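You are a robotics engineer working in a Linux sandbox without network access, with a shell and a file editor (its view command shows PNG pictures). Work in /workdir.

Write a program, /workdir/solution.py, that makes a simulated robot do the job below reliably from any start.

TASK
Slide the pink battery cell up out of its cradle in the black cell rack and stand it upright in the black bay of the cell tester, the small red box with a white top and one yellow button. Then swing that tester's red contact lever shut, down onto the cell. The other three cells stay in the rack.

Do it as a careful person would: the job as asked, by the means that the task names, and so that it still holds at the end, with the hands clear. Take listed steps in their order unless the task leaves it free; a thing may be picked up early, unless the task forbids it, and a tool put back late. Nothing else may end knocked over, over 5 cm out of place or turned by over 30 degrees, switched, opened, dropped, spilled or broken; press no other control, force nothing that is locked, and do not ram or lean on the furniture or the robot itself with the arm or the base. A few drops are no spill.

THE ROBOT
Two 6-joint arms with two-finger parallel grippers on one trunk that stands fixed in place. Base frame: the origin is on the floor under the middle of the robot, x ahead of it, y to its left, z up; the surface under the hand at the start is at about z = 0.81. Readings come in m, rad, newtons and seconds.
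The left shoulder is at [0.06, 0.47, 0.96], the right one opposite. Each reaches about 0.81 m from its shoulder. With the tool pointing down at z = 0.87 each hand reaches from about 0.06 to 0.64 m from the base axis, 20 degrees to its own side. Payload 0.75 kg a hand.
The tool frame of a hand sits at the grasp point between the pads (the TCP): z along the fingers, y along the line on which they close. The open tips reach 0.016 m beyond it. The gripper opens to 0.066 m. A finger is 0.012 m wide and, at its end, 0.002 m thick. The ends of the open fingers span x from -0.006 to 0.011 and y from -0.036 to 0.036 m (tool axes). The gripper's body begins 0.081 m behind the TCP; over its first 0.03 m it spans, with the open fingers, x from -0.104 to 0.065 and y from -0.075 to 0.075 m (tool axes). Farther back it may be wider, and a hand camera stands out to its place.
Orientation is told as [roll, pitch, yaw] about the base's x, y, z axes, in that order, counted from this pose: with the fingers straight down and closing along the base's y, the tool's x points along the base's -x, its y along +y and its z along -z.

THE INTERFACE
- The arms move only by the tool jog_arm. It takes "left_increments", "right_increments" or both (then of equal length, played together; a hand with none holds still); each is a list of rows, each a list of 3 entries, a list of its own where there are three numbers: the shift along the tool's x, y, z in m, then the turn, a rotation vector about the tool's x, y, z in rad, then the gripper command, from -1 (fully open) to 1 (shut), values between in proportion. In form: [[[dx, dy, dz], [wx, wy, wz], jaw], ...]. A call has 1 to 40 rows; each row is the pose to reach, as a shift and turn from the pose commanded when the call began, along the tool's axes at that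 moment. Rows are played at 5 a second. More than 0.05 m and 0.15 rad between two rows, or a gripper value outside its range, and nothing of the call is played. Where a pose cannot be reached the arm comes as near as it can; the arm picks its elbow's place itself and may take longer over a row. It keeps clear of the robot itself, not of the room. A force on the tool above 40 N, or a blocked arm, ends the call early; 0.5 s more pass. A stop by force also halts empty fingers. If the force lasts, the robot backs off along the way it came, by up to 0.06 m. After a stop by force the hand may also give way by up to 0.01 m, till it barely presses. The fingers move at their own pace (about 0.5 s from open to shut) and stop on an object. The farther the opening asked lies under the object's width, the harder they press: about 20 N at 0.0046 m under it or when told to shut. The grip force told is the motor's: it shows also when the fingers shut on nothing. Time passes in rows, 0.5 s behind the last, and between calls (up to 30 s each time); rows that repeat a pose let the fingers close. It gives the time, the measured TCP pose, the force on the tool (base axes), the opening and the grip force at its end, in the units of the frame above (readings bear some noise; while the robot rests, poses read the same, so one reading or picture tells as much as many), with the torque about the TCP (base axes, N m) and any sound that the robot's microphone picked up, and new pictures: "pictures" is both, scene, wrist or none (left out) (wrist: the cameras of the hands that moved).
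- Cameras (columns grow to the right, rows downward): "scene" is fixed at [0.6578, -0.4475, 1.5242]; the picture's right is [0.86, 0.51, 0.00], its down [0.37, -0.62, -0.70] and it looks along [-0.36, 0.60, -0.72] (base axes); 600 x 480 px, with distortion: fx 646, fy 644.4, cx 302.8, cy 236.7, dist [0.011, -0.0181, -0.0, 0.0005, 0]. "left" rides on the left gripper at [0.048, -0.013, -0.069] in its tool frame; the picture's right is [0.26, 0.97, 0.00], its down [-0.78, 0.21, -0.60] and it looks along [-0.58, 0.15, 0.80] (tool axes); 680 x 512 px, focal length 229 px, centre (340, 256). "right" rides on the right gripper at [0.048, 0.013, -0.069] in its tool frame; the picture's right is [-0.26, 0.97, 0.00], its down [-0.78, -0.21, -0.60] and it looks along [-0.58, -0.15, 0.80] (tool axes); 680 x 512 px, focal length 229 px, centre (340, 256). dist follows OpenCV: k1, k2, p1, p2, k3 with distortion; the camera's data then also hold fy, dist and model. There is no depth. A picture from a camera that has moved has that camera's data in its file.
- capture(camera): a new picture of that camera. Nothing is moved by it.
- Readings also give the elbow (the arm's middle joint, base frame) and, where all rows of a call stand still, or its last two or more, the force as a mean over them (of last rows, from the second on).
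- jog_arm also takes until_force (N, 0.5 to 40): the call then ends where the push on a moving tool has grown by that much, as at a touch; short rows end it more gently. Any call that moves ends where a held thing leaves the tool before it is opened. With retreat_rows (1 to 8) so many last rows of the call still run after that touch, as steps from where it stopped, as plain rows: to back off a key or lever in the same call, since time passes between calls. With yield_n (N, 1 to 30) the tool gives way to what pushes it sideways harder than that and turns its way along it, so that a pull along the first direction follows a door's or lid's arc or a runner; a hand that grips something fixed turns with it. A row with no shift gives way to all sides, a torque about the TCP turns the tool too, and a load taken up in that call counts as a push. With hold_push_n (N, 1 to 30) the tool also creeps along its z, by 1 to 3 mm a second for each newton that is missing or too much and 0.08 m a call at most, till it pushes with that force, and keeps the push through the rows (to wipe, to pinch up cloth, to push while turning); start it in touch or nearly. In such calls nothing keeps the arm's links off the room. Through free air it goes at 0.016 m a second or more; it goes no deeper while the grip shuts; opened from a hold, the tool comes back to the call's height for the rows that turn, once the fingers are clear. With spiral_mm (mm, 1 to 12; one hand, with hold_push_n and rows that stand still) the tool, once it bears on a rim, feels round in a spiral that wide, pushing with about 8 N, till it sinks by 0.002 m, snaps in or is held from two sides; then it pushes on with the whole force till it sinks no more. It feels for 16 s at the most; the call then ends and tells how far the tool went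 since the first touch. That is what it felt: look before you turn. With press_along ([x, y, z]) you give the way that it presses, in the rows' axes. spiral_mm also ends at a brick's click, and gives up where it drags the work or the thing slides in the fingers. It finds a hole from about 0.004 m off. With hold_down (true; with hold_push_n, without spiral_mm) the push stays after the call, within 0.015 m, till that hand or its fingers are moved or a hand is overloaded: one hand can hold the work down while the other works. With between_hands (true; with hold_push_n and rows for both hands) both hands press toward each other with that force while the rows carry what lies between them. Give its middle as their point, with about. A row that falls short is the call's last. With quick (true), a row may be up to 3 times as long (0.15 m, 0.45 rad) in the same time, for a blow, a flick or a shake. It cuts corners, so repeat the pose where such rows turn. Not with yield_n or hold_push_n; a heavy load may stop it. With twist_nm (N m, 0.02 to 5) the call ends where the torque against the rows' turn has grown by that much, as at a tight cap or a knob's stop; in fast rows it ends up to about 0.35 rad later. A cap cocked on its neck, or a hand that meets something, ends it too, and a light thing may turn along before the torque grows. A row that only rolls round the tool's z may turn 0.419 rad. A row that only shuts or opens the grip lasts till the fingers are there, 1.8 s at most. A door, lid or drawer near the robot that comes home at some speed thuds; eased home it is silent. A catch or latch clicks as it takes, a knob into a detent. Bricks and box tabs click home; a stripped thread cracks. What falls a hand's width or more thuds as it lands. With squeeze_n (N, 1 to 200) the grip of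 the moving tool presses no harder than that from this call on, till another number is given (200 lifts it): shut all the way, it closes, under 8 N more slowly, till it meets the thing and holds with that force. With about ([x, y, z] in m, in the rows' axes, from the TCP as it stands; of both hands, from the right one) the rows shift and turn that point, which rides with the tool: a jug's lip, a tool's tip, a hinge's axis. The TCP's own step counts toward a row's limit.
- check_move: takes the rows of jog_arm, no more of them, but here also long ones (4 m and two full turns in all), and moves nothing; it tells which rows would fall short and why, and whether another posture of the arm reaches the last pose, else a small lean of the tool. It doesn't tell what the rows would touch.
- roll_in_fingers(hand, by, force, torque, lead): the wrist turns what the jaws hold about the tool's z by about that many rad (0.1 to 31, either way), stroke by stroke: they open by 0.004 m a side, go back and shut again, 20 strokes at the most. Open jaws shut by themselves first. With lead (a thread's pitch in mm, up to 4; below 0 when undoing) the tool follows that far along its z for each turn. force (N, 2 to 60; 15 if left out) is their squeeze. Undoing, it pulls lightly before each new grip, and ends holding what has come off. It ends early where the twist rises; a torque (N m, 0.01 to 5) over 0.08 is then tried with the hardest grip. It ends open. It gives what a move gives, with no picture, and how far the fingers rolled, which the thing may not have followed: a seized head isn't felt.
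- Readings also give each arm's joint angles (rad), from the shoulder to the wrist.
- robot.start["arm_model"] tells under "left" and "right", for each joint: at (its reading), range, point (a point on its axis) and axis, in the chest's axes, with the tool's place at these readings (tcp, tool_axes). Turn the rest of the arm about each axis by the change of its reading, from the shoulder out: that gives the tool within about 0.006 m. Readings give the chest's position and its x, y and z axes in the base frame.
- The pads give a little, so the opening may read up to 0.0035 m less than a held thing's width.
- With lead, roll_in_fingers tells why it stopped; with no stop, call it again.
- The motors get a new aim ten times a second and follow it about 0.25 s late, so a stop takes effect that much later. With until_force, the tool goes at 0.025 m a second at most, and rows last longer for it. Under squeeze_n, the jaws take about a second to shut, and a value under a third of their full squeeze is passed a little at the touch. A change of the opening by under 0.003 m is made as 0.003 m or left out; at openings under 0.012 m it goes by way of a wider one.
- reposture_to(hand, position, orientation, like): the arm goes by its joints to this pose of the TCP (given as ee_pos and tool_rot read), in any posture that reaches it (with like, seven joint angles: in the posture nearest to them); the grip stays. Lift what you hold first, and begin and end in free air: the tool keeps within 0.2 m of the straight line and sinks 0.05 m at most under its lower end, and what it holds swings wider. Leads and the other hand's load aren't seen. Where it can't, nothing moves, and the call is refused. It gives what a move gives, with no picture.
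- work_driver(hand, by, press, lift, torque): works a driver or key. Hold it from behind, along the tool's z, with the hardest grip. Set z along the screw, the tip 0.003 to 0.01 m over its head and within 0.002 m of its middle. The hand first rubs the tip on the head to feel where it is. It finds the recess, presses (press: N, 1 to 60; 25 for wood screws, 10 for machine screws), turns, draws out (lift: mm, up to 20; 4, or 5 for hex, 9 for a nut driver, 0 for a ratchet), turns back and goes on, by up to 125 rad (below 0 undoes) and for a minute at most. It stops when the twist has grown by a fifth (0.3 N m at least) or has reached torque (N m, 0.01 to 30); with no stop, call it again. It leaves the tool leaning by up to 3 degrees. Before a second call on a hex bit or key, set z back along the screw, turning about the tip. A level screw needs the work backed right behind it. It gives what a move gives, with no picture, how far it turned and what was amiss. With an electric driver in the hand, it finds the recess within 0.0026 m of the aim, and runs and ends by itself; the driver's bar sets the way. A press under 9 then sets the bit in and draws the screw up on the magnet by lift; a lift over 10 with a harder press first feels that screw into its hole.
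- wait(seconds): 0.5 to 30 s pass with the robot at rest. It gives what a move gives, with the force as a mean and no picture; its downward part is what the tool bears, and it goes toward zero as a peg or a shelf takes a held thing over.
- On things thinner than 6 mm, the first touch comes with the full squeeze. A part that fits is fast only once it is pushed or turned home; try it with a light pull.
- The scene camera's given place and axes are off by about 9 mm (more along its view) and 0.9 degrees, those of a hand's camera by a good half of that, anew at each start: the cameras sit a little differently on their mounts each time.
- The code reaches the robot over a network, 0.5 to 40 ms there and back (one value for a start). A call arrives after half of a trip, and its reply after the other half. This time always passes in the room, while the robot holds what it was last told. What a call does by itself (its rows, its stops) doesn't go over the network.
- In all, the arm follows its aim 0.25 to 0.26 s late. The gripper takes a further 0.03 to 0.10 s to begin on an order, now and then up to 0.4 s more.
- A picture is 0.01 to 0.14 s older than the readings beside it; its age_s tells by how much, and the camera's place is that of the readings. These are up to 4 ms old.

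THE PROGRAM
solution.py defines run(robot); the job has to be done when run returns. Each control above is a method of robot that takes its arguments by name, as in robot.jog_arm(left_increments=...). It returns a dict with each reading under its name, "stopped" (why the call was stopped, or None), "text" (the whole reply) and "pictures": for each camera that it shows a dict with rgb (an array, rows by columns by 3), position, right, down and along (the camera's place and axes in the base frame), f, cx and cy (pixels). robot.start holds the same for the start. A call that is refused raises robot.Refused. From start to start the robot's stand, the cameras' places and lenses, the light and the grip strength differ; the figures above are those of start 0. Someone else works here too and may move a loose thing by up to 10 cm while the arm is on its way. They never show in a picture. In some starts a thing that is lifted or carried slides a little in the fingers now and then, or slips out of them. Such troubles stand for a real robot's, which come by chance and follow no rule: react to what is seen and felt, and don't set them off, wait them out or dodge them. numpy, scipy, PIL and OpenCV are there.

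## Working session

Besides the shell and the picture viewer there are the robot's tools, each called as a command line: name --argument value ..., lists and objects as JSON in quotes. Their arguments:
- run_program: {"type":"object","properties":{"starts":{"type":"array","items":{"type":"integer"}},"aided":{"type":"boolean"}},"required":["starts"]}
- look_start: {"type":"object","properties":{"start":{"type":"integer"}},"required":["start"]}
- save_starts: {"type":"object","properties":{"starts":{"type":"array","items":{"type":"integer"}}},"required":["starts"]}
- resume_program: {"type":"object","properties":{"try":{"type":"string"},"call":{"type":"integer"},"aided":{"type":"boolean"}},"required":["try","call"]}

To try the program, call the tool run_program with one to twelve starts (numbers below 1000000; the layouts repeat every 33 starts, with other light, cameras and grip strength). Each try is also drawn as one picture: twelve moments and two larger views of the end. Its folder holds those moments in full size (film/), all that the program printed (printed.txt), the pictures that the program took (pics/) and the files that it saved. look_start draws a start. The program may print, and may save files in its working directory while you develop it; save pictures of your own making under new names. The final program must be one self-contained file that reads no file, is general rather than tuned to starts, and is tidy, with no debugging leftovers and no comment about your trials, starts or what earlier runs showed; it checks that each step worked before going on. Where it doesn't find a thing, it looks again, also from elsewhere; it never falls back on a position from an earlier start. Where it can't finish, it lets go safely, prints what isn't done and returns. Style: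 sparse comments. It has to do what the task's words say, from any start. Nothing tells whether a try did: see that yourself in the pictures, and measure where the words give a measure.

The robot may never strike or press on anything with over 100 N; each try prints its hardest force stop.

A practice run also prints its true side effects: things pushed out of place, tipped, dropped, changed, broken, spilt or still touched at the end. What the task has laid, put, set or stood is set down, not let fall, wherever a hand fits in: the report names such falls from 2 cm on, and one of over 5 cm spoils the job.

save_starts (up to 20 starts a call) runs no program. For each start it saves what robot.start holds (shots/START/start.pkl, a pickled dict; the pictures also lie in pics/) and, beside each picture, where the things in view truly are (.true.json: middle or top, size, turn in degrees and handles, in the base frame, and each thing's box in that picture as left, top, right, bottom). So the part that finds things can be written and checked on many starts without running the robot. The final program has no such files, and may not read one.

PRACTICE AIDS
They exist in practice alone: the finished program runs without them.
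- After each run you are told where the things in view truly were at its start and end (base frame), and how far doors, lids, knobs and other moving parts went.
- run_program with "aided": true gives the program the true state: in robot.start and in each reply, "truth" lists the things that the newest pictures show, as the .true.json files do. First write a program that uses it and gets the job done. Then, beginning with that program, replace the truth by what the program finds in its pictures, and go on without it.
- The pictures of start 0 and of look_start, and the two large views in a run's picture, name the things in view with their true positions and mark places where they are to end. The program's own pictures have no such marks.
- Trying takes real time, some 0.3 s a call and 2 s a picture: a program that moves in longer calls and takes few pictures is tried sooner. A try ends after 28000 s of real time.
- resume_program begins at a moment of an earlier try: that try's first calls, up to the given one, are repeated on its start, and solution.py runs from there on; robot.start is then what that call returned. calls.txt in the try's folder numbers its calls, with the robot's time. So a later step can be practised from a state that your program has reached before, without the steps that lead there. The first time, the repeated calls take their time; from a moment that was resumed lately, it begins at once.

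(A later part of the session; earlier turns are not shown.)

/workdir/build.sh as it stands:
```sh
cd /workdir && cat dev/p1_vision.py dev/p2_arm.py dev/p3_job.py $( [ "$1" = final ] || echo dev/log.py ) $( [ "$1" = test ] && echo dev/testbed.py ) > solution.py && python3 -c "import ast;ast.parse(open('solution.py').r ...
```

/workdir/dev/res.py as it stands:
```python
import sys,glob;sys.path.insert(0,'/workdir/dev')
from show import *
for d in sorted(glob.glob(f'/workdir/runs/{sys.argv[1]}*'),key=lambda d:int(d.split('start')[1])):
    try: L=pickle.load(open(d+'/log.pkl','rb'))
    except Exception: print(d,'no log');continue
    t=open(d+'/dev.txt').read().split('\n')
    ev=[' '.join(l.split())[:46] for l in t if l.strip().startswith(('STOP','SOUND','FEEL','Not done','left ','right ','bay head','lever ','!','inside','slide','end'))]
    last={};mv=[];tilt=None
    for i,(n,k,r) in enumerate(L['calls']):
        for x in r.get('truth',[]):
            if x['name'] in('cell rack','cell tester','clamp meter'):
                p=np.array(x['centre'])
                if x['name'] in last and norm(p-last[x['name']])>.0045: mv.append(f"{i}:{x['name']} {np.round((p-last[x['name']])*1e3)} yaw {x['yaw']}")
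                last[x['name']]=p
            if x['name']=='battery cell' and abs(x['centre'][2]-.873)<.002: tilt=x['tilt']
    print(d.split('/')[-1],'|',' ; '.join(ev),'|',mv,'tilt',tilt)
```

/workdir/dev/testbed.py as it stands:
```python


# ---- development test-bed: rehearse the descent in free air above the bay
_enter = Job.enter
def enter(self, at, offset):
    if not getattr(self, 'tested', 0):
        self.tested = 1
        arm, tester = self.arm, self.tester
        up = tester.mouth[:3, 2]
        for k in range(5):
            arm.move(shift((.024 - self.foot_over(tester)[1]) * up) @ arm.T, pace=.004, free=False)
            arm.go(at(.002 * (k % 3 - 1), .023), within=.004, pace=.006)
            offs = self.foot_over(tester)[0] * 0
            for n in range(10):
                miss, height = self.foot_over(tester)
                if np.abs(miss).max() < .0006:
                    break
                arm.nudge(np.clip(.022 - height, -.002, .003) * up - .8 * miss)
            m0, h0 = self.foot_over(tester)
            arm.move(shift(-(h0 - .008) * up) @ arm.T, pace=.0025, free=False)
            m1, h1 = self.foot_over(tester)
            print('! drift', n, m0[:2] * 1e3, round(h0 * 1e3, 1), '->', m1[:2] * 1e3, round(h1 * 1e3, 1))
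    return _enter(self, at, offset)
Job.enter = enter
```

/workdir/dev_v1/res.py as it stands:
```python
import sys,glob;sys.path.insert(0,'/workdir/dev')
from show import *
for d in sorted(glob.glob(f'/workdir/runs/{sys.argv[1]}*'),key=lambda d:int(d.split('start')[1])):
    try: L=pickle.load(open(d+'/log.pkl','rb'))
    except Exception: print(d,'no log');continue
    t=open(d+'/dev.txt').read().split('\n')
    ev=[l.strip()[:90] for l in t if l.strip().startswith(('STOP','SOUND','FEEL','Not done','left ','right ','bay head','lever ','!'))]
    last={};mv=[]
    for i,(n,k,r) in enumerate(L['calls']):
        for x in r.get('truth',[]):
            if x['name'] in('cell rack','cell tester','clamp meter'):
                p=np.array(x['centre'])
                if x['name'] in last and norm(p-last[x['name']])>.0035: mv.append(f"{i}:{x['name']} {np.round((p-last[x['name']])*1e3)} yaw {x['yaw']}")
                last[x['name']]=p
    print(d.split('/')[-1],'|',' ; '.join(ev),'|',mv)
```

```bash
cd /workdir; cat dev/p2_arm.py
```

```text
# ---------------------------------------------------------------- arms

JOINTS = [0, 1, 3, 4, 5, 6]
SLACK = np.array([5, 42, 18, 5.5, 8.5, 6]) * 1e-3
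WIDE, REACH = 0.066, 0.61
WRIST = shift([0, 0, -.2])


def between(A, B, parts):
    spin = rotvec(B[:3, :3] @ A[:3, :3].T)
    return [pose(turn(spin * t) @ A[:3, :3], A[:3, 3] + t * (B[:3, 3] - A[:3, 3])) for t in np.arange(1, parts + 1) / parts]


def steps(A, B, length, angle):
    D = inv(A) @ B
    return between(A, B, int(max(norm(D[:3, 3]) / length, norm(rotvec(D[:3, :3])) / angle)) + 1)


class Arm:
    """Each joint stops short of its aim by its sag and half its slack, so moves aim that much beyond."""

    def __init__(self, robot, side):
        self.robot, self.side, self.outward = robot, side, 1 if side == 'left' else -1
        model = robot.start['arm_model'][side]
        chest = pose(np.transpose(robot.start['chest axes']), robot.start['chest position'])
        self.zero, self.limits, points, axes = (np.array([model[k][j] for j in JOINTS]) for k in ('at', 'range', 'point', 'axis'))
        self.points, self.axes = apply(chest, points), axes / norm(axes, axis=1)[:, None] @ chest[:3, :3].T
        self.tool = chest @ pose(Rotation.from_matrix(np.transpose(model['tool_axes'])).as_matrix(), model['tcp'])
        self.read(robot.start)
        self.aim, self.sag = self.T, np.zeros(6)
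        self.jaw, self.mount = WIDE, None

    def read(self, reply):
        R = Rotation.from_euler('xyz', reply[self.side + '_tool_rot']).as_matrix() @ hand_axes(0, 0)
        self.T = pose(R, reply[self.side + '_ee_pos'])
        self.opening = reply[self.side + '_opening']
        self.q = self.inverse(self.T, np.array(reply[self.side + '_joint angles'])[JOINTS])[0]

    def forward(self, q):
        """The tool's pose, and a point on each joint's axis with its direction."""
        T, points, axes = np.eye(4), [], []
        for R, point, axis in zip(turn(self.axes * (q - self.zero)[:, None]), self.points, self.axes):
            points.append(apply(T, point))
            axes.append(T[:3, :3] @ axis)
            T = T @ pose(R, point - R @ point)
        return T @ self.tool, np.array(points), np.array(axes)

    def inverse(self, goal, q):
        """Joint angles near q for that pose, and whether they reach it."""
        for _ in range(25):
            T, points, axes = self.forward(q)
            miss = np.r_[goal[:3, 3] - T[:3, 3], .2 * rotvec(goal[:3, :3] @ T[:3, :3].T)]
            if norm(miss) < 1e-5:
                return q, True
            J = np.c_[np.cross(axes, T[:3, 3] - points), .2 * axes].T
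            d = np.linalg.solve(J.T @ J + 1e-5 * np.eye(6), J.T @ miss)
            q = np.clip(q + d / max(1, np.abs(d).max() / .4), *self.limits.T)
        return q, False

    def posture(self, T):
        """Joint angles for that pose, or None."""
        if norm((T @ WRIST)[:3, 3] - self.points[1]) < REACH:
            for roll in (1.7, -1.4):
                q, reached = self.inverse(T, np.array([.8, .6, 1.5, -.8, 1., roll]))
                if reached:
                    return q

    def strain(self, T):
        """0 in an easy posture, 1 where the elbow or the wrist is nearly straight or a joint near its stop."""
        q = self.posture(T)
        if q is None:
            return np.inf
        near_stop = 1 - np.abs(q[:, None] - self.limits).min(1) / .3
        return norm(np.maximum([(1.35 - q[2]) / .5, (.7 - q[4]) / .35, *near_stop], 0))

    def above(self, T, height):
        """That pose raised, and drawn toward the shoulder so that it stays within reach."""
        inward = (self.points[1] - T[:3, 3]) * FLAT
        return shift(height * (UP + .3 * inward / norm(inward))) @ T

    def jog(self, increments):
        rows = [[D[:3, 3].tolist(), rotvec(D[:3, :3]).tolist(), 1 - 2 * self.jaw / WIDE] for D in increments]
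        reply = self.robot.jog_arm(**{self.side + '_increments': rows})
        self.read(reply)
        if reply['stopped']:
            self.aim = self.forward(self.q + self.sag)[0]
        return reply['stopped']

    def play(self, aims):
        rows = [self.aim]
        for aim in aims:
            rows += steps(rows[-1], aim, .045, .14)
        for i in range(1, len(rows), 40):
            stopped = self.jog(inv(rows[i - 1]) @ rows[i:i + 40])
            if stopped:
                raise Failed(f'the {self.side} arm: {stopped}')
        self.aim = aims[-1]

    def move(self, *goals, pace=.025, free=True):
        """Go through the poses in straight lines, pace m a row. Unless free, the hand may be touching something."""
        path, start = [self.q], self.T
        for goal in goals:
            for T in steps(start, goal, pace, 4 * pace):
                q, reached = self.inverse(T, path[-1])
                if not reached:
                    raise Failed(f'the {self.side} arm cannot reach {np.round(goal[:3, 3], 3)}')
                path.append(q)
            start = goal
        path = np.array(path)
        # Near things, joints that hardly take part keep their lead: a new one would jolt the hand sideways.
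        least, bound = (.001, .3 * SLACK) if free else (.006, SLACK)
        resting = np.clip(self.inverse(self.aim, self.q)[0] - self.q - self.sag, -bound, bound)
        leads = self.sag + np.where(np.ptp(path, axis=0) > least, np.sign(np.diff(path, axis=0)) * SLACK / 2, resting)
        self.play([self.forward(q)[0] for q in (path[0] + leads[0], *(path[1:] + leads), path[-1] + leads[-1])])
        if free:
            self.sag += .5 * (path[-1] - self.q) * (np.abs(path[-1] - path[0]) > .004)

    def go(self, *goals, within=.002, pace=.025):
        """Move through free air and correct until the hand is that near the last pose."""
        for _ in range(3):
            self.move(*goals, pace=pace)
            goals = goals[-1:]
            D = inv(goals[0]) @ self.T
            if max(norm(D[:3, 3]), .06 * norm(rotvec(D[:3, :3]))) < within:
                break

    def travel(self, goal):
        """A long move: the wrist goes straight while the hand turns the way round that the joints allow."""
        q = self.posture(goal)
        if q is None:
            raise Failed(f'the {self.side} arm cannot reach {np.round(goal[:3, 3], 3)}')
        start, end = (self.T @ WRIST)[:3, 3], (goal @ WRIST)[:3, 3]
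        self.move(*(pose(self.forward(self.q + t * (q - self.q))[0][:3, :3], start + t * (end - start)) @ inv(WRIST)
                    for t in np.arange(1, 7) / 6))

    def nudge(self, offset):
        """Shift the aim without turning it, which keeps the wrist steady."""
        self.play([shift(offset) @ self.aim])

    def steer(self, point, offset, lean):
        """Shift a point that rides with the hand, and lean it. Sideways, the joints with least slack do most."""
        _, points, axes = self.forward(self.q)
        J = np.c_[np.cross(axes, point - points), axes].T
        vertical = np.linalg.pinv(J, 1e-3)[:, 2] * offset[2]
        sideways = np.linalg.pinv(J[[0, 1, 3, 4]] / SLACK) @ np.r_[offset[:2], lean[:2]] / SLACK
        self.play([self.forward(self.inverse(self.aim, self.q)[0] + vertical + sideways)[0]])

    def lower(self, depth):
        """Sink by that much at most, till the hand stays behind its aim. Tells whether it did."""
        lag = 0
        for _ in range(int(depth / .003)):
            height = self.T[2, 3]
            self.nudge(-.003 * UP)
            lag = max(lag + .003 - (height - self.T[2, 3]), 0)
            if lag > .007:
                return True
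        return False

    def grip(self, opening):
        self.jaw = opening
        self.play([self.aim] * 3)

    def look(self):
        """A picture from the hand. The open fingers' place in it tells how the camera sits on its mount."""
        view = View(self.robot.capture(camera=self.side)['pictures'][self.side], from_hand=True)
        fingers = finger_model(self.opening)
        if self.mount is None and self.opening > .03:
            seen, share = fit(view, fingers, self.T, [.005] * 3 + [.006] * 3)
            if share > FOUND:
                self.mount = inv(seen) @ view.T
        if self.mount is not None:
            view.T = self.T @ self.mount
        view.hide(fingers, self.T)
        return view
```

```bash
cd /workdir; cat dev/p3_job.py
```

```text
# ---------------------------------------------------------------- stances

PINCH, FINGERTIP = np.array([.003, 0, .008]), np.array([.004, 0, .011])
GRIP_HEIGHT, BAY_DEPTH, CLEAR = .034, BAY_RIM - BAY[2], .15
APPROACH_OPENING, GRASP_OPENING, RELEASE_OPENING = .04, .031, .025
HEADINGS, ROLLS = np.arange(-40, 41, 4), np.arange(-15, 16, 5)
PITCHES, ODD_PITCHES = (54, 58, 62, 66, 70), (30, 42, 80, 90, 100, 110, 120)
# A grip that costs more than this at the bay is changed first: the cell is laid down and taken anew.
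REGRIP = 4
# The hand's camera tells depth least well, so the cell is also tried these distances farther on.
BAY_SEARCH = (0, 0, -.002, .002, -.004, .004)


def upright(cell):
    return abs(cell[2, 2]) > .7


def facing(frame, heading, back=0., up=0.):
    """The frame turned about its z so that x is the way the hand comes, then moved back and up.

    The hand comes level to an upright frame and from above to one that lies.
    """
    z = frame[:3, 2]
    y = np.cross(z, [1, 0, 0] if upright(frame) else -UP)
    R = np.c_[np.cross(y, z) / norm(y), y / norm(y), z] @ turn(np.radians(heading) * UP)
    return pose(R, frame[:3, 3]) @ shift([-back, 0, up])


def hand_on(pitch, point=PINCH, height=GRIP_HEIGHT):
    """The tool's pose in an upright frame, with that point of the tool at that height."""
    R = hand_axes(0, pitch)
    return pose(R, height * UP - R @ point)


def between_pads(cell):
    """That pose in the tool's frame, centred and squared as the shut fingers leave it."""
    y = np.array([0., 1., 0.])
    z = cell[:3, 2] * (1 - y) / norm(cell[:3, 2] * (1 - y))
    return pose(np.c_[np.cross(y, z), y, z], cell[:3, 3] * (1 - y))


def lever_push(angle, gap=0.):
    """Where the fingertip lies on the lever's back, in the tester's frame."""
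    return shift(apply(lever_frame(angle), np.array([0, -.035, LEVER_BACK + .0065 + gap])))


@functools.lru_cache
def hand_planes(opening):
    parts = [s.points for s in finger_model(opening)] + [box(-.104, .065, -.075, .075, -.14, -.081)]
    return [ConvexHull(points).equations for points in parts]


def crowding(T, opening, obstacles):
    """0 where the hand has room, 1 where it all but touches something."""
    local = apply(inv(T), obstacles)
    gap = min((local @ E[:, :3].T + E[:, 3]).max(1).min() for E in hand_planes(opening))
    return max(.006 - gap, 0) / .005


def best_heading(arm, frames, hand, opening, obstacles):
    """Cost and heading of the easiest stance that puts the hand so on each of the frames."""
    headings = HEADINGS if upright(frames[0]) else ROLLS

    def cost(heading):
        poses = [facing(frame, heading) @ hand for frame in frames]
        strain = max(map(arm.strain, poses))
        room = max(crowding(T, opening, obstacles) for T in poses) if strain < np.inf else 0
        return strain ** 2 + room ** 2 + .25 * (heading / headings[-1]) ** 2
    return min((cost(heading), heading) for heading in headings)


# ---------------------------------------------------------------- the job

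def persist(step, attempts):
    for attempt in range(attempts):
        try:
            return step(attempt)
        except Failed as setback:
            print('!', setback)
            if isinstance(setback, Lost) or attempt == attempts - 1:
                raise


class Job:
    def __init__(self, robot):
        self.robot = robot
        self.arms = [Arm(robot, 'left'), Arm(robot, 'right')]
        self.tester, self.rack, self.loose = Tester(), Rack(), LooseCell()
        self.arm = None
        self.held = None    # the cell's pose in the working hand's frame
        self.known = False  # whether that pose comes from the cradle, which tells it better than a picture
        self.misses = 0     # tries at the bay with this grip
        self.low = False    # whether the hand is down among the things

    @property
    def cell(self):
        return self.arm.T @ self.held

    # ---- looking

    def scene(self):
        return View(self.robot.capture(camera='scene')['pictures']['scene'])

    def look(self):
        """A picture from the working hand. It also tells how the cell sits in the fingers."""
        view = self.arm.look()
        if self.held is not None:
            slide = slide_of(view, self.cell)
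            if slide is None or self.arm.opening < CELL_RADIUS:
                self.held = None
                raise Failed('the cell left the fingers')
            self.held = self.held @ shift(slide * UP)
            if not any(norm(miss) < .012 and height < .002 for miss, height in map(self.foot_over, (self.tester, self.rack))):
                seen = cell_near(view, self.cell)
                if seen is not None and (not self.known or angle_between(seen[:3, 2], self.cell[:3, 2]) > 6):
                    self.held, self.known = inv(self.arm.T) @ seen, False
            view.hide([cell_solid()], self.cell)
        return view

    def foot_over(self, holder):
        """The held cell's foot from the middle of the holder's mouth: sideways, and its height."""
        up, offset = holder.mouth[:3, 2], self.cell[:3, 3] - holder.mouth[:3, 3]
        return offset - (offset @ up) * up, offset @ up

    def overlook(self, arm, spot):
        self.use(arm)
        if self.held is None:
            arm.jaw = APPROACH_OPENING
        stances = [facing(shift(spot * FLAT + (DESK + .045) * UP), -heading * arm.outward, .1, .14) @ hand_on(pitch, height=0)
                   for pitch in (36, 44, 52) for heading in (8, 20, 32, 44)]
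        arm.travel(min(stances, key=lambda T: max(arm.strain(T), .6)))
        return self.look()

    def views(self):
        """Pictures from ever more places."""
        yield self.scene()
        for y in (.1, -.1, .35, -.35):
            yield self.overlook(self.arms[y < 0], np.array([.5, y, 0]))
            self.park(self.arm)
            yield self.scene()

    def survey(self):
        missing = [self.tester, self.rack]
        for arm in self.arms:
            arm.look()
        for view in self.views():
            missing = [thing for thing in missing if not thing.find(view)]
            if not missing:
                return
        raise Failed(f'the {missing[0].name} was not found')

    def sight_tester(self, arm):
        self.back_off()
        for _ in range(2):
            if self.tester.follow(self.overlook(arm, self.tester.mouth[:3, 3])) < np.inf:
                return
            self.tester.find(self.scene())
        raise Failed(f'the {self.tester.name} is not seen from the hand')

    def find_cell(self):
        """What holds the pink cell now: the tester, the rack or nothing."""
        for view in self.views():
            if self.tester.find(view) and self.tester.holds_cell(view):
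                view = self.overlook(self.arm, self.tester.mouth[:3, 3])
                if self.tester.find(view) and self.tester.holds_cell(view):
                    return self.tester
            for source in (self.rack, self.loose):
                if source.find(view):
                    return source
        raise Lost('the pink cell was not found')

    def find_top(self, view):
        """Look at an end of the loose cell to learn which way round it is."""
        arm, loose, obstacles = self.arm, self.loose, self.obstacles()
        if loose.orient(view):
            return
        stances = [facing(loose.T @ end, 0, .07, -.16) @ hand_on(pitch) for end in (np.eye(4), FLIP) for pitch in (60, 80, 100)]
        stances.sort(key=lambda T: max(arm.strain(T), .5) + crowding(T, WIDE, obstacles))
        for stance in stances[:3 * (not upright(loose.T))]:
            arm.travel(arm.above(stance, CLEAR - .07))
            arm.move(stance)
            view = self.look()
            arm.move(arm.above(stance, CLEAR - .07))
            if loose.find(view) and loose.orient(view):
                return
        raise Failed('the top of the cell was not made out')

    # ---- planning

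    def obstacles(self):
        console = [[CONSOLE, y, DESK + z] for y in np.arange(-.5, .5, .04) for z in np.arange(.01, .25, .04)]
        return np.vstack([self.tester.obstacles(), self.rack.obstacles(), console])

    def bay_stance(self, arm, hand):
        pitch = angle_between(hand[:3, 2], -UP)
        if not 40 < pitch < 79:
            return np.inf, 0
        frames = [self.tester.mouth, self.tester.T @ shift(BAY)]
        return best_heading(arm, frames, hand, 2 * CELL_RADIUS - .002, self.obstacles())

    def plan_pick(self, cell):
        """The arm, its pose on the cell and its heading that suit both the cell's place and the bay best."""
        plans, obstacles = [], self.obstacles()
        for arm in self.arms:
            for pitch in PITCHES + ODD_PITCHES:
                hand = hand_on(pitch)
                if angle_between((facing(cell, 0) @ hand)[:3, 2], -UP) > 75:
                    continue
                cost, heading = best_heading(arm, [cell], hand, GRASP_OPENING, obstacles)
                cost += 1.5 * min(self.bay_stance(arm, hand)[0], REGRIP) + ((pitch - 60) / 60) ** 2 + .4 * (arm is not self.arm)
                plans.append((cost, arm, hand, heading))
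        cost, *plan = min(plans, key=lambda p: p[0], default=[np.inf])
        if np.isinf(cost):
            raise Failed('the pink cell is out of reach')
        return plan

    def plan_rest(self):
        """A free place for the held cell to lie, from which an arm can take it well for the bay."""
        hand, obstacles = hand_on(66), self.obstacles()
        lying = pose(turn([0, np.pi / 2, 0])) @ shift(-CELL_LENGTH / 2 * UP)
        onward = [(arm, self.bay_stance(arm, hand)[0]) for arm in self.arms]

        def cost(cell):
            def stance(arm, hand):
                return arm.strain(cell @ hand) ** 2 + crowding(cell @ hand, .05, obstacles) ** 2
            return (stance(self.arm, inv(self.held)) + min(stance(arm, hand) + bay for arm, bay in onward)
                    + norm(cell[:3, 3] - self.cell[:3, 3]))
        return min((facing(pose(turn(a * UP), [.42, y, DESK + CELL_RADIUS]) @ lying, 0)
                    for y in np.linspace(-.18, .18, 7) for a in np.radians(np.arange(0, 360, 30))), key=cost)

    # ---- moving

    def park(self, arm):
        if arm.T[1, 3] * arm.outward < .34 or arm.T[0, 3] > .38:
            if arm.T[2, 3] < .98:
                arm.move(arm.above(arm.T, .99 - arm.T[2, 3]))
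            arm.travel(pose(hand_axes(0, 25), [.32, .38 * arm.outward, 1.07]))

    def use(self, arm):
        if arm is not self.arm:
            self.park(self.arms[arm is self.arms[0]])
            self.arm = arm

    def back_off(self):
        """Get clear of whatever the hand was at."""
        arm = self.arm
        if self.held is not None and arm.opening < CELL_RADIUS:
            self.held = None
        if self.low:
            rise = .03 * UP if self.held is not None else np.zeros(3)
            if self.held is None and arm.jaw < RELEASE_OPENING:
                arm.grip(RELEASE_OPENING)
            arm.move(shift(rise) @ arm.T, shift(rise - .06 * arm.T[:3, 2]) @ arm.T, pace=.01, free=False)
            self.low = False

    def clear(self):
        if self.arm:
            self.back_off()
            if self.held is None:
                self.park(self.arm)

    def close_in(self, thing, stages):
        """Go to each stance in turn and place the thing anew from there. A stage is (stance, leeway)."""
        self.low = True
        for stance, leeway in stages:
            self.arm.go(*stance(), within=leeway / 3, pace=.006 + leeway / 3)
            if thing.follow(self.look()) > leeway:
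                raise Failed(f'the {thing.name} is not where it was')

    def pick(self, source):
        arm = self.plan_pick(source.cell)[0] if source is self.rack else self.arms[int(source.cell[1, 3] < 0)]
        view = self.overlook(arm, apply(source.cell, GRIP_HEIGHT * UP))
        self.tester.follow(view)
        if not source.find(view):
            raise Failed(f'the {source.name} is not where it was')
        if source is self.loose:
            self.rack.follow(view)
            self.find_top(view)
        arm, hand, heading = self.plan_pick(source.cell)
        print(arm.side, heading, round(angle_between(hand[:3, 2], -UP)))
        if arm is not self.arm:
            source.follow(self.overlook(arm, apply(source.cell, GRIP_HEIGHT * UP)))

        def at(back=0., up=0.):
            return facing(source.cell, heading, back, up * upright(source.cell)) @ hand

        if not upright(source.cell):
            arm.travel(arm.above(at(), CLEAR))
        self.close_in(source, [(lambda: [at(.065, .05)], .04)])
        arm.jaw = GRASP_OPENING
        self.close_in(source, [(lambda: [at(.03, .005)], .012), (lambda: [at(.002, .003)], .007)])
        arm.go(at(), within=.0018, pace=.008)
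        arm.grip(0)
        if not .013 < arm.opening < .021:
            raise Failed('the fingers missed the cell')
        self.held = between_pads(inv(arm.T) @ source.cell)
        self.known, self.misses = source is self.rack, 0
        self.rack.solids = rack_model(self.rack.others)
        if source is self.rack:
            self.draw_out()
        else:
            arm.move(shift(.04 * UP) @ arm.T, pace=.008, free=False)
            self.look()
            arm.move(arm.above(arm.T, .08))
            self.low = False

    def draw_out(self):
        """Slide the cell up till its foot is clear of the cradle."""
        arm, rack = self.arm, self.rack
        for _ in range(3):
            rise = .011 - self.foot_over(rack)[1]
            arm.move(arm.T @ self.held @ shift(rise * UP) @ inv(self.held), pace=.005, free=False)
            rack.follow(self.look())
            height = self.foot_over(rack)[1]
            if height > .004:
                return
            if height < -.003:
                arm.move(shift(-(CRADLE_RIM - SEATS[0][2] + height) * UP) @ arm.T, pace=.005, free=False)
                self.held = None
                break
        raise Failed('the cell slid in the fingers')

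    def lay_down(self):
        arm, rest = self.arm, self.plan_rest()
        self.back_off()
        arm.move(arm.above(arm.T, max(DESK + CLEAR - arm.T[2, 3], 0)))
        arm.travel(arm.above(rest @ inv(self.held), CLEAR))
        self.look()
        self.low = True
        arm.move(facing(rest, 0, .025) @ inv(self.held), pace=.015)
        if not arm.lower(.06):
            raise Failed('the desk was not felt under the cell')
        arm.nudge(.004 * UP)
        self.held = None
        arm.grip(GRASP_OPENING)
        self.back_off()

    def insert(self):
        """Carry the held cell to the bay, set it down in there and let go."""
        arm, tester = self.arm, self.tester
        cost, heading = self.bay_stance(arm, inv(self.held))
        print('bay heading', heading, round(cost, 1))
        if cost > REGRIP or self.misses > 1:
            self.lay_down()
            raise Failed('no grip on the cell suits the bay')

        def at(back=0., up=0.):
            return facing(tester.mouth, heading, back, up) @ inv(self.held)

        if self.low and tester.exact:
            way = [self.cell @ shift([-.045, 0, .004]) @ inv(self.held)]
        else:
            way = []
            self.sight_tester(arm)
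        self.close_in(tester, [(lambda: way + [at(.06, .012)], .035), (lambda: [at(.025, .012), at(0, .01)], .008)])
        ahead = facing(tester.mouth, heading)[:3, 0]
        if not any(self.enter(offset * ahead) for offset in BAY_SEARCH):
            self.known, self.misses = False, self.misses + 1
            raise Failed('the cell did not go into the bay')
        self.held = None
        arm.grip(RELEASE_OPENING)
        arm.move(shift(.006 * UP - .045 * ahead) @ arm.T, pace=.008, free=False)
        view = self.look()
        if np.isinf(tester.follow(view)) or not tester.holds_cell(view):
            raise Failed('the cell did not stay in the bay')

    def enter(self, offset):
        """Lower the cell that far off the bay's middle. Tells whether it reached the floor."""
        arm, tester = self.arm, self.tester
        for _ in range(3):
            height = self.foot_over(tester)[1]
            if height < .004:
                arm.move(shift((.011 - height) * tester.mouth[:3, 2]) @ arm.T, pace=.004, free=False)
        for level in (.004, .001 - BAY_DEPTH):
            self.descend(offset, level)
            if tester.follow(self.look()) > .008:
                raise Failed(f'the {tester.name} is not where it was')
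        miss, height = self.foot_over(tester)
        print('   inside?', miss[:2] * 1e3, round(height * 1e3, 1))
        return norm(miss) < .007 and height < .007 - BAY_DEPTH

    def descend(self, offset, level):
        """Sink step by step, keeping the cell in line, till its foot is at that level or rests on something."""
        up, lag = self.tester.mouth[:3, 2], 0
        for _ in range(40):
            miss, height = self.foot_over(self.tester)
            print('   foot', miss[:2] * 1e3, round(height * 1e3, 1), np.degrees(np.cross(self.cell[:3, 2], up)[:2]), round(lag * 1e3, 1))
            if height < level or lag > .009:
                break
            wrong = (offset - miss) * (height > -.003)
            step = np.clip(.003 - 2 * norm(wrong), .0005, .002) if -.003 < height < .007 else .003
            self.arm.steer(self.cell[:3, 3], .7 * wrong - step * up, .4 * np.cross(self.cell[:3, 2], up))
            lag = max(lag + step - height + self.foot_over(self.tester)[1], 0) * (height < .003)

    def seat_cell(self, attempt):
        if attempt:
            self.clear()
        if self.held is None:
            source = self.find_cell() if attempt else self.rack
            if source is self.tester:
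                return
            self.pick(source)
        self.insert()

    def shut_lever(self, attempt):
        if attempt:
            self.back_off()
        tester, plans = self.tester, []
        for arm in self.arms:
            for pitch in PITCHES:
                hand = hand_on(pitch, FINGERTIP, 0)
                cost, heading = best_heading(arm, [tester.T @ lever_push(a) for a in (90, 0)], hand, 0, self.rack.obstacles())
                plans.append((cost + ((pitch - 60) / 30) ** 2 + .8 * (arm is not self.arm), arm, hand, heading))
        cost, arm, hand, heading = min(plans, key=lambda p: p[0])
        print('lever', arm.side, heading, round(angle_between(hand[:3, 2], -UP)), round(cost, 1))
        if arm is not self.arm or not self.low:
            self.sight_tester(arm)

        def at(angle, gap=0., back=0., up=0.):
            return facing(tester.T @ lever_push(angle, gap), heading, back, up) @ hand

        arm.jaw = 0
        self.close_in(tester, [(lambda: [at(95, .008, .05, -.02)], .03)])
        arm.go(at(95, .008, .02), at(95, .008), within=.003, pace=.01)
        arm.move(*map(at, np.linspace(95, 0, 11)), pace=.006, free=False)
        arm.nudge(-.007 * (attempt + 1) * UP)
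        arm.move(at(0, .012), at(0, .012, .05), pace=.008, free=False)
        view = self.look()
        angle = tester.lever_angle(view) if tester.follow(view) < np.inf else None
        print('lever angle', angle)
        if angle is None or angle > 6:
            raise Failed('the lever is not seen shut')
        if not tester.holds_cell(view):
            raise Lost('the cell is no longer in the bay')

    def withdraw(self, _attempt):
        self.clear()
        if self.held is not None:
            self.lay_down()
            self.clear()


def run(robot):
    job = Job(robot)
    left_to_do = 'stand the pink cell in the bay and shut the lever'
    try:
        job.survey()
        persist(job.seat_cell, 14)
        left_to_do = 'shut the lever'
        persist(job.shut_lever, 4)
        print('Done: the pink cell stands in the bay and the lever is shut.')
    except (Failed, robot.Refused) as problem:
        print(f'Not done: {left_to_do} ({problem}).')
    try:
        persist(job.withdraw, 3)
    except (Failed, robot.Refused) as problem:
        print(f'Not done: take the hand away ({problem}).')
```

```bash
cd /workdir; cat dev/testbed_drop.py; cat dev/log.py; python3 dev/res.py 024 | head -60; grep -n '!' runs/024_start29/dev.txt | head
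```

```text
# ---- development test-bed: let go of the cell once, near the rack or over the tester
_insert = Job.insert
def insert(self):
    if not getattr(self, 'tested', 0):
        self.tested = 1
        rng = np.random.default_rng(int(abs(self.robot.start['left_ee_pos'][0] * 1e4 + self.robot.start['right_ee_pos'][1] * 1e5)))
        t = rng.uniform(.15, .9)
        if rng.random() < .5:
            self.arm.move(self.cell @ shift([-.04 * t, 0, .004]) @ inv(self.held))
        else:
            at = lambda back: facing(self.tester.mouth, 0, back, .012) @ inv(self.held)
            self.arm.move(self.cell @ shift([-.045, 0, .004]) @ inv(self.held), at(.06))
            self.tester.follow(self.look())
            self.arm.move(at(.045 * t))
        self.arm.grip(.021)
        self.arm.grip(0)
        raise Failed('test drop')
    return _insert(self)
Job.insert = insert


# ---- development logging
import pickle, sys
np.set_printoptions(precision=1, suppress=True, linewidth=170)
LOG = []


def note(tag, view=None, **kw):
    LOG.append(dict(tag=tag, view=None if view is None else dict(T=view.T.copy(), n=view.n, hidden=np.packbits(view.hidden)), **kw))


class Tap:
    def __init__(self, robot):
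        self._r, self.start, self.Refused = robot, robot.start, robot.Refused
        self.calls = [('start', {}, robot.start)]

    def __getattr__(self, name):
        def call(**kw):
            r = getattr(self._r, name)(**kw)
            for p in r.get('pictures', {}).values():
                p['n'] = len(self.calls)
            self.calls.append((name, kw, r))
            if r.get('stopped'):
                print('  STOP', len(self.calls) - 1, r['stopped'])
            for line in r['text'].split('\n'):
                if 'sound' in line.lower() or 'heard' in line.lower():
                    print('  SOUND', len(self.calls) - 1, line)
                if 'since the first' in line:
                    print('  FEEL', len(self.calls) - 1, line[-30:])
            return r
        return call


_init = View.__init__
def _view(self, picture, **kw):
    _init(self, picture, **kw)
    self.n = picture.get('n', 0)
View.__init__ = _view

_run = run
def run(robot):
    global TAP
    TAP = Tap(robot)
    out, sys.stdout = sys.stdout, open('dev.txt', 'w')
    try:
        _run(TAP)
    finally:
        sys.stdout.close()
        sys.stdout = out
        print(*[l for l in open('dev.txt') if l.startswith(('Not done', 'Done', '!'))], end='')
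        pickle.dump(dict(calls=TAP.calls, notes=LOG), open('log.pkl', 'wb'))


_fit = fit
def fit(view, solids, guess, doubt):
    T, share = _fit(view, solids, guess, doubt)
    if 'TAP' in globals() and sys._getframe(1).f_code.co_name not in ('locate', '<listcomp>'):
        note('fit', view, solids=[(s.points, s.colour, s.layer, s.traced) for s in solids], T=T, share=share, guess=guess, doubt=doubt)
        D = inv(guess) @ T
        print(view.n, 'fit', len(solids), '%.2f' % share, D[:3, 3] * 1e3, np.degrees(rotvec(D[:3, :3])))
    return T, share


_move = Arm.move
def move(self, *goals, **kw):
    r = _move(self, *goals, **kw)
    g = goals[-1]
    print(len(TAP.calls) - 1, 'move', self.side[0], g[:3, 3] * 1e3, 'err', (self.T[:3, 3] - g[:3, 3]) * 1e3, '%.1f deg' % np.degrees(norm(rotvec(self.T[:3, :3] @ g[:3, :3].T))),
          'F', TAP.calls[-1][2].get(self.side + '_force'), 'q %.2f %.2f' % (self.q[2], self.q[4]))
    return r
Arm.move = move


_slide = slide_of
def slide_of(view, cell):
    s = _slide(view, cell)
    if sys._getframe(1).f_code.co_name == 'look' and (s is None or abs(s) > .003):
        print('slide', view.n, None if s is None else round(s * 1e3, 1))
    return s


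_near = cell_near
def cell_near(view, cell):
    T = _near(view, cell)
    if T is not None:
        D = inv(cell) @ T
        print(view.n, 'near', (apply(D, .032 * UP) - .032 * UP) * 1e3, np.degrees(D[:2, 2]))
    return T
024_start28 | left 0 70 ; bay heading -4 0.9 ; inside? [-0.4 0.3] -22.3 ; lever left -16 66 0.3 ; lever angle 2 | [] tilt 0
024_start29 | left 0 70 ; slide 17 -4.5 ; bay heading -8 0.9 ; ! the cell tester is not where it was ; bay heading -8 1.0 ; inside? [1. 1.2] -20.5 ; lever left -20 70 0.3 ; lever angle 2 | [] tilt 0
024_start43 | left 0 70 ; bay heading 4 0.4 ; inside? [-0.7 0.6] -22.2 ; lever left -8 62 0.0 ; lever angle 3 | [] tilt 0
024_start45 | right 16 70 ; bay heading 8 0.0 ; inside? [-1. 1.1] -22.5 ; lever right 4 62 0.0 ; lever angle 2 | [] tilt 0
024_start46 | left 0 70 ; bay heading 8 0.3 ; inside? [-1.1 1.2] -22.0 ; lever left -4 62 0.0 ; lever angle 2 | [] tilt 0
28:! the cell tester is not where it was
```

```bash
cd /workdir; sed -n 15,50p runs/024_start29/dev.txt; cp dev/testbed_drop.py dev/testbed.py; sh build.sh test
```

```text
16 move l [501.3 101.8 886.4] err [ 1.1 -0.1  0. ] 0.2 deg F [5.1, -7.8, -9.6] q 1.66 0.92
slide 17 -4.5
17 near [0.4 0.6 0.5] [ 1.1 -1.3]
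17 fit 13 0.72 [0.9 1.7 1.3] [ 0.1 -0.3 -0. ]
bay heading -8 0.9
18 move l [453.  -32.8 919.9] err [-0.7  0.4 -2.9] 0.6 deg F [-7.6, 17.6, 4.4] q 1.28 0.98
19 near [-0.9  0.2 -0.1] [-1.1 -0.6]
19 fit 13 0.89 [-7.2 -8.8 -3.7] [ 1.2  2.3 -0.9]
20 move l [509.1 -51.5 920.2] err [ 0.1  0.8 -3.4] 0.2 deg F [-11.7, 22.3, 3.1] q 0.96 0.91
21 move l [509.1 -51.5 920.2] err [ 0.6 -1.7  4.4] 0.3 deg F [-0.4, 1.2, -4.6] q 0.93 0.92
22 move l [509.1 -51.5 920.2] err [-0.6  0.2 -1.1] 0.2 deg F [9.4, -21.0, -5.4] q 0.95 0.92
23 near [-0.5  0.3 -0.2] [-0.2 -0.4]
23 fit 13 0.88 [3.9 7.2 2.4] [ 0.2 -0.8  0.7]
! the cell tester is not where it was
24 move l [451.8 -44.6 967.6] err [-2.   1.1 -7.3] 0.8 deg F [11.2, -22.6, -5.4] q 1.17 1.00
bay heading -8 1.0
25 move l [ 423.6   -8.1 1003.2] err [-0.2  1.2 -4. ] 0.8 deg F [1.7, -3.3, -7.3] q 1.09 1.05
26 near [-0.7 -0.5 -1.1] [-8.2 -1.3]
26 fit 13 0.90 [15.9  4.5 10.6] [-2.  -1.8  0.9]
27 move l [467.4 -30.8 930.7] err [-1.4 -0.3 -2.1] 0.4 deg F [-7.3, 18.6, 2.6] q 1.22 0.90
28 near [-0.2  0.6  0.6] [5.3 1.1]
28 fit 13 0.92 [-17.5  -8.4 -10.3] [ 1.5  2.  -1.5]
29 move l [512.6 -49.  923. ] err [-1.3 -0.8 -1.7] 0.3 deg F [-12.8, 21.2, 3.4] q 0.94 0.90
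30 near [-0.   0.   0.4] [-0.9  0.2]
30 fit 13 0.88 [1.7 5.3 0.2] [ 0.4 -0.2  0.6]
   foot [-2.7 -5.2] 8.4 [0.6 0.3] 0.0
   foot [ 0.1 -2.5] 4.4 [0.5 0.3] 0.0
   foot [-0.1 -1.8] 3.1 [ 0.1 -0. ] 0.0
33 near [0.7 0.1 0.9] [1.5 0.3]
33 fit 13 0.87 [ 0.1  0.3 -0.4] [-0.  -0.1  0.1]
   foot [-0.2 -2. ] 3.8 [ 0.2 -1.6] 0.0
   foot [ 1.  -0.3] 4.6 [ 0.2 -1. ] 0.0
   foot [2.4 0.5] 6.5 [ 0.6 -0.5] 0.0
   foot [0.3 0.2] 6.9 [ 0.4 -0.5] 0.0
   foot [-0.   0.3] 6.9 [ 0.4 -0.5] 0.0
   foot [1.4 0.5] 7.5 [0.1 0.4] 0.0
```

run_program --starts '[47,48,49,50]' --aided true

```text
start 47: the program ran to its end; ended at 128 s after 85 calls; force stops 0; side effects: none; picture: runs/025_start47/film.png
truly, at the start (base frame, m): battery cell middle [0.522, 0.13, 0.849], turned -90.0 degrees; cell tester bay top [0.535, -0.022, 0.841], turned -90.0 degrees; cell tester bay contact lever middle [0.535, 0.009, 0.93], turned to 95.0 degrees (shut 0.0, open 95.0); cell tester test button middle [0.54, -0.082, 0.843], slid to -0.0 (shut 0.0, open 0.003); cell tester middle [0.57, -0.05, 0.862], turned -90.0 degrees; clamp meter second range knob middle [0.525, -0.315, 0.854], turned to 0.0 degrees (shut 0.0, open 150.0); battery cell middle [0.522, 0.084, 0.849], turned -90.0 degrees; clamp meter middle [0.526, -0.317, 0.827], turned -168.0 degrees; second clamp meter jaw trigger middle [0.56, -0.361, 0.827], turned to -0.0 degrees (shut 0.0, open 28.0); cell rack middle [0.55, 0.13, 0.823], turned -90.0 degrees; battery cell middle [0.522, 0.176, 0.849], turned -90.0 degrees; second power console direct current switch middle [0.695, -0.24, 0.91], turned to -7.0 degrees (shut -7.0, open 7.0); second power console emergency stop button middle [0.67, 0.585, 0.89], slid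 to 0.0 (shut 0.0, open 0.008); second desk right drawer middle [0.482, -0.29, 0.691], slid to 0.0 (shut 0.0, open 0.32); battery cell middle [0.578, 0.176, 0.849], turned -90.0 degrees; second power console direct voltage knob middle [0.691, -0.34, 0.93], turned to 0.0 degrees (shut 0.0, open 240.0)
truly, at the end (base frame, m): battery cell middle [0.535, -0.021, 0.873], turned 54.0 degrees; cell tester bay top [0.535, -0.022, 0.841], turned -90.0 degrees; cell tester bay contact lever middle [0.535, -0.015, 0.91], turned to 0.8 degrees (shut 0.0, open 95.0); clamp meter second range knob middle [0.525, -0.315, 0.854], turned to 0.0 degrees (shut 0.0, open 150.0); clamp meter middle [0.526, -0.317, 0.827], turned -168.0 degrees; second clamp meter jaw trigger middle [0.56, -0.361, 0.827], turned to -0.0 degrees (shut 0.0, open 28.0); battery cell middle [0.522, 0.177, 0.849], turned -90.0 degrees; second power console direct voltage knob middle [0.691, -0.34, 0.93], turned to 0.0 degrees (shut 0.0, open 240.0); battery cell middle [0.578, 0.177, 0.849], turned -90.0 degrees; second power console voltage knob middle [0.691, 0.27, 0.925], turned to -0.0 degrees (shut 0.0, open 228.0); second desk right drawer middle [0.482, -0.29, 0.691], slid to 0.0 (shut 0.0, open 0.32); battery cell middle [0.522, 0.085, 0.849], turned -90.0 degrees; cell rack middle [0.55, 0.131, 0.823], turned -90.0 degrees; second desk left drawer middle [0.482, 0.31, 0.691], slid to 0.0 (shut 0.0, open 0.32); second power console direct current switch middle [0.695, -0.24, 0.91], turned to -7.0 degrees (shut -7.0, open 7.0); cell tester test button middle [0.54, -0.082, 0.843], slid to -0.0 (shut 0.0, open 0.003)
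truly, parts that move: cell tester bay contact lever turns from 0 (shut) to 95 (open) degrees: 95 at the start, 0.5 to 95 on the way, 0.8 at the end; cell tester test button slides from 0 (shut) to 3 (open) mm: -0 at the start, -0 to -0 on the way, -0 at the end; clamp meter second range knob turns from 0 (shut) to 150 (open) degrees: 0 at the start, 0 to 0 on the way, 0 at the end; second clamp meter jaw trigger turns from 0 (shut) to 28 (open) degrees: -0 at the start, -0 to -0 on the way, -0 at the end; second power console direct current switch turns from -7 (shut) to 7 (open) degrees: -7 at the start, -7 to -7 on the way, -7 at the end; second power console emergency stop button slides from 0 (shut) to 8 (open) mm: 0 at the start, 0 to 0 on the way, 0 at the end; second desk right drawer slides from 0 (shut) to 320 (open) mm: 0 at the start, 0 to 0 on the way, 0 at the end; second power console direct voltage knob turns from 0 (shut) to 240 (open) degrees: 0 at the start, 0 to 0 on the way, 0 at the end
! test drop
 Done: the pink cell stands in the bay and the lever is shut.

start 48: the program ran to its end; ended at 516 s after 511 calls; force stops 0; side effects: none; picture: runs/025_start48/film.png
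truly, at the start (base frame, m): battery cell middle [0.522, 0.08, 0.849], turned -90.0 degrees; cell tester bay top [0.535, -0.072, 0.841], turned -90.0 degrees; cell tester bay contact lever middle [0.535, -0.041, 0.93], turned to 95.0 degrees (shut 0.0, open 95.0); cell tester test button middle [0.54, -0.132, 0.843], slid to -0.0 (shut 0.0, open 0.003); battery cell middle [0.522, 0.034, 0.849], turned -90.0 degrees; cell tester middle [0.57, -0.1, 0.862], turned -90.0 degrees; clamp meter middle [0.526, -0.367, 0.827], turned -168.0 degrees; battery cell middle [0.522, 0.126, 0.849], turned -90.0 degrees; cell rack middle [0.55, 0.08, 0.823], turned -90.0 degrees; second power console emergency stop button middle [0.67, 0.535, 0.89], slid to 0.0 (shut 0.0, open 0.008); battery cell middle [0.578, 0.126, 0.849], turned -90.0 degrees; second power console direct current switch middle [0.695, -0.29, 0.91], turned to -7.0 degrees (shut -7.0, open 7.0); second clamp meter jaw trigger middle [0.56, -0.411, 0.827], turned to -0.0 degrees (shut 0.0, open 28.0); second desk right drawer middle [0.482, -0.34, 0.691], slid to 0.0 (shut 0.0, open 0.32)
truly, at the end (base frame, m): battery cell middle [0.534, -0.071, 0.873], turned 77.0 degrees; cell tester bay top [0.534, -0.072, 0.841], turned -90.0 degrees; cell tester bay contact lever middle [0.534, -0.065, 0.911], turned to 0.8 degrees (shut 0.0, open 95.0); clamp meter second range knob middle [0.525, -0.365, 0.854], turned to 0.0 degrees (shut 0.0, open 150.0); clamp meter middle [0.526, -0.367, 0.827], turned -168.0 degrees; second clamp meter jaw trigger middle [0.56, -0.411, 0.827], turned to -0.0 degrees (shut 0.0, open 28.0); second power console emergency stop button middle [0.67, 0.535, 0.89], slid to 0.0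 (shut 0.0, open 0.008); second power console direct voltage knob middle [0.691, -0.39, 0.93], turned to 0.0 degrees (shut 0.0, open 240.0); cell tester test button middle [0.54, -0.132, 0.843], slid to -0.0 (shut 0.0, open 0.003); second desk right drawer middle [0.482, -0.34, 0.691], slid to 0.0 (shut 0.0, open 0.32); second milliammeter input switch middle [0.734, -0.419, 1.245], turned to -7.0 degrees (shut -7.0, open 7.0)
truly, parts that move: cell tester bay contact lever turns from 0 (shut) to 95 (open) degrees: 95 at the start, 0.4 to 95 on the way, 0.8 at the end; cell tester test button slides from 0 (shut) to 3 (open) mm: -0 at the start, -0 to -0 on the way, -0 at the end; second power console emergency stop button slides from 0 (shut) to 8 (open) mm: 0 at the start, 0 to 0 on the way, 0 at the end; second power console direct current switch turns from -7 (shut) to 7 (open) degrees: -7 at the start, -7 to -7 on the way, -7 at the end; second clamp meter jaw trigger turns from 0 (shut) to 28 (open) degrees: -0 at the start, -0 to -0 on the way, -0 at the end; second desk right drawer slides from 0 (shut) to 320 (open) mm: 0 at the start, 0 to 0 on the way, 0 at the end; second power console voltage knob turns from 0 (shut) to 228 (open) degrees: -0 at the start, -0 to -0 on the way, -0 at the end; second desk left drawer slides from 0 (shut) to 320 (open) mm: 0 at the start, 0 to 0 on the way, 0 at the end
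! the cell slid in the fingers
 ! test drop
 ! the cell did not go into the bay
 ! the cell tester is not where it was
 ! the cell tester is not where it was
 ! the cell did not go into the bay
 ! no grip on the cell suits the bay
 ! the pink cell is not where it was
 Done: the pink cell stands in the bay and the lever is shut.

start 49: the program ran to its end; ended at 164 s after 99 calls; force stops 0; side effects: none; picture: runs/025_start49/film.png
truly, at the start (base frame, m): battery cell middle [0.522, 0.18, 0.849], turned -90.0 degrees; cell tester bay top [0.535, 0.028, 0.841], turned -90.0 degrees; cell tester bay contact lever middle [0.535, 0.059, 0.93], turned to 95.0 degrees (shut 0.0, open 95.0); battery cell middle [0.522, 0.226, 0.849], turned -90.0 degrees; battery cell middle [0.578, 0.226, 0.849], turned -90.0 degrees; battery cell middle [0.522, 0.134, 0.849], turned -90.0 degrees; cell rack middle [0.55, 0.18, 0.823], turned -90.0 degrees; second power console voltage knob middle [0.691, 0.32, 0.925], turned to -0.0 degrees (shut 0.0, open 228.0); cell tester test button middle [0.54, -0.032, 0.843], slid to -0.0 (shut 0.0, open 0.003); clamp meter second range knob middle [0.525, -0.265, 0.854], turned to 0.0 degrees (shut 0.0, open 150.0); clamp meter middle [0.526, -0.267, 0.827], turned -168.0 degrees; cell tester middle [0.57, 0.0, 0.862], turned -90.0 degrees; second desk left drawer middle [0.482, 0.36, 0.691], slid to 0.0 (shut 0.0, open 0.32); second clamp meter jaw trigger middle [0.56, -0.311, 0.827], turned to -0.0 degrees (shut 0.0, open 28.0); second power console start button middle [0.695, 0.512, 0.89], slid to -0.0 (shut 0.0, open 0.003); second resistance box hundreds knob middle [0.73, 0.186, 1.265], turned to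 270.0 degrees (shut 0.0, open 270.0)
truly, at the end (base frame, m): battery cell middle [0.536, 0.028, 0.873], turned 81.0 degrees; cell tester bay top [0.535, 0.028, 0.841], turned -90.0 degrees; cell tester bay contact lever middle [0.535, 0.035, 0.911], turned to 0.9 degrees (shut 0.0, open 95.0); clamp meter second range knob middle [0.525, -0.265, 0.854], turned to 0.0 degrees (shut 0.0, open 150.0); battery cell middle [0.522, 0.226, 0.849], turned -90.0 degrees; clamp meter middle [0.526, -0.267, 0.827], turned -168.0 degrees; second clamp meter jaw trigger middle [0.56, -0.311, 0.827], turned to -0.0 degrees (shut 0.0, open 28.0); battery cell middle [0.578, 0.226, 0.849], turned -90.0 degrees; battery cell middle [0.522, 0.134, 0.849], turned -90.0 degrees; cell rack middle [0.55, 0.18, 0.823], turned -90.0 degrees; second power console voltage knob middle [0.691, 0.32, 0.925], turned to -0.0 degrees (shut 0.0, open 228.0); second power console direct voltage knob middle [0.691, -0.29, 0.93], turned to 0.0 degrees (shut 0.0, open 240.0); second desk right drawer middle [0.482, -0.24, 0.691], slid to 0.0 (shut 0.0, open 0.32); second logic module first input switch middle [0.734, 0.432, 1.23], turned to -7.0 degrees (shut -7.0, open 7.0)
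truly, parts that move: cell tester bay contact lever turns from 0 (shut) to 95 (open) degrees: 95 at the start, 0.5 to 95 on the way, 0.9 at the end; second power console voltage knob turns from 0 (shut) to 228 (open) degrees: -0 at the start, -0 to -0 on the way, -0 at the end; cell tester test button slides from 0 (shut) to 3 (open) mm: -0 at the start, -0 to -0 on the way, -0 at the end; clamp meter second range knob turns from 0 (shut) to 150 (open) degrees: 0 at the start, 0 to 0 on the way, 0 at the end; second desk left drawer slides from 0 (shut) to 320 (open) mm: 0 at the start, 0 to 0 on the way, 0 at the end; second clamp meter jaw trigger turns from 0 (shut) to 28 (open) degrees: -0 at the start, -0 to -0 on the way, -0 at the end; second power console start button slides from 0 (shut) to 3 (open) mm: -0 at the start, -0 to -0 on the way, -0 at the end; second resistance box hundreds knob turns from 0 (shut) to 270 (open) degrees: 270 at the start, 270 to 270 on the way, 270 at the end
! test drop
 ! the pink cell is not where it was
 Done: the pink cell stands in the bay and the lever is shut.

start 50: the program ran to its end; ended at 160 s after 88 calls; force stops 0; side effects: none; picture: runs/025_start50/film.png
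truly, at the start (base frame, m): battery cell middle [0.522, 0.13, 0.849], turned -90.0 degrees; cell tester bay top [0.535, -0.022, 0.841], turned -90.0 degrees; cell tester bay contact lever middle [0.535, 0.009, 0.93], turned to 95.0 degrees (shut 0.0, open 95.0); cell tester test button middle [0.54, -0.082, 0.843], slid to -0.0 (shut 0.0, open 0.003); battery cell middle [0.522, 0.084, 0.849], turned -90.0 degrees; cell tester middle [0.57, -0.05, 0.862], turned -90.0 degrees; clamp meter middle [0.526, -0.317, 0.827], turned -168.0 degrees; second power console emergency stop button middle [0.67, 0.585, 0.89], slid to 0.0 (shut 0.0, open 0.008); battery cell middle [0.522, 0.176, 0.849], turned -90.0 degrees; cell rack middle [0.55, 0.13, 0.823], turned -90.0 degrees; battery cell middle [0.578, 0.176, 0.849], turned -90.0 degrees
truly, at the end (base frame, m): battery cell middle [0.535, -0.021, 0.873], turned 169.0 degrees; cell tester bay top [0.535, -0.022, 0.841], turned -90.0 degrees; cell tester bay contact lever middle [0.535, -0.015, 0.911], turned to 0.8 degrees (shut 0.0, open 95.0); clamp meter second range knob middle [0.525, -0.315, 0.854], turned to 0.0 degrees (shut 0.0, open 150.0); clamp meter middle [0.526, -0.317, 0.827], turned -168.0 degrees; second clamp meter jaw trigger middle [0.56, -0.361, 0.827], turned to -0.0 degrees (shut 0.0, open 28.0); battery cell middle [0.522, 0.176, 0.849], turned -90.0 degrees; second power console direct voltage knob middle [0.691, -0.34, 0.93], turned to 0.0 degrees (shut 0.0, open 240.0); battery cell middle [0.578, 0.176, 0.849], turned -90.0 degrees; second power console voltage knob middle [0.691, 0.27, 0.925], turned to -0.0 degrees (shut 0.0, open 228.0); second desk right drawer middle [0.482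, -0.29, 0.691], slid to 0.0 (shut 0.0, open 0.32); battery cell middle [0.522, 0.084, 0.849], turned -90.0 degrees; second power console direct current switch middle [0.695, -0.24, 0.91], turned to -7.0 degrees (shut -7.0, open 7.0); cell rack middle [0.55, 0.13, 0.823], turned -90.0 degrees; second power console start button middle [0.695, 0.462, 0.89], slid to -0.0 (shut 0.0, open 0.003); cell tester test button middle [0.54, -0.082, 0.843], slid to -0.0 (shut 0.0, open 0.003)
truly, parts that move: cell tester bay contact lever turns from 0 (shut) to 95 (open) degrees: 95 at the start, 0.5 to 95 on the way, 0.8 at the end; cell tester test button slides from 0 (shut) to 3 (open) mm: -0 at the start, -0 to -0 on the way, -0 at the end; second power console emergency stop button slides from 0 (shut) to 8 (open) mm: 0 at the start, 0 to 0 on the way, 0 at the end; second clamp meter jaw trigger turns from 0 (shut) to 28 (open) degrees: -0 at the start, -0 to -0 on the way, -0 at the end; second power console direct voltage knob turns from 0 (shut) to 240 (open) degrees: 0 at the start, 0 to 0 on the way, 0 at the end; second desk right drawer slides from 0 (shut) to 320 (open) mm: 0 at the start, 0 to 0 on the way, 0 at the end; second power console direct current switch turns from -7 (shut) to 7 (open) degrees: -7 at the start, -7 to -7 on the way, -7 at the end; second desk left drawer slides from 0 (shut) to 320 (open) mm: 0 at the start, 0 to 0 on the way, 0 at the end
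! test drop
 ! the pink cell is not where it was
 Done: the pink cell stands in the bay and the lever is shut.
```

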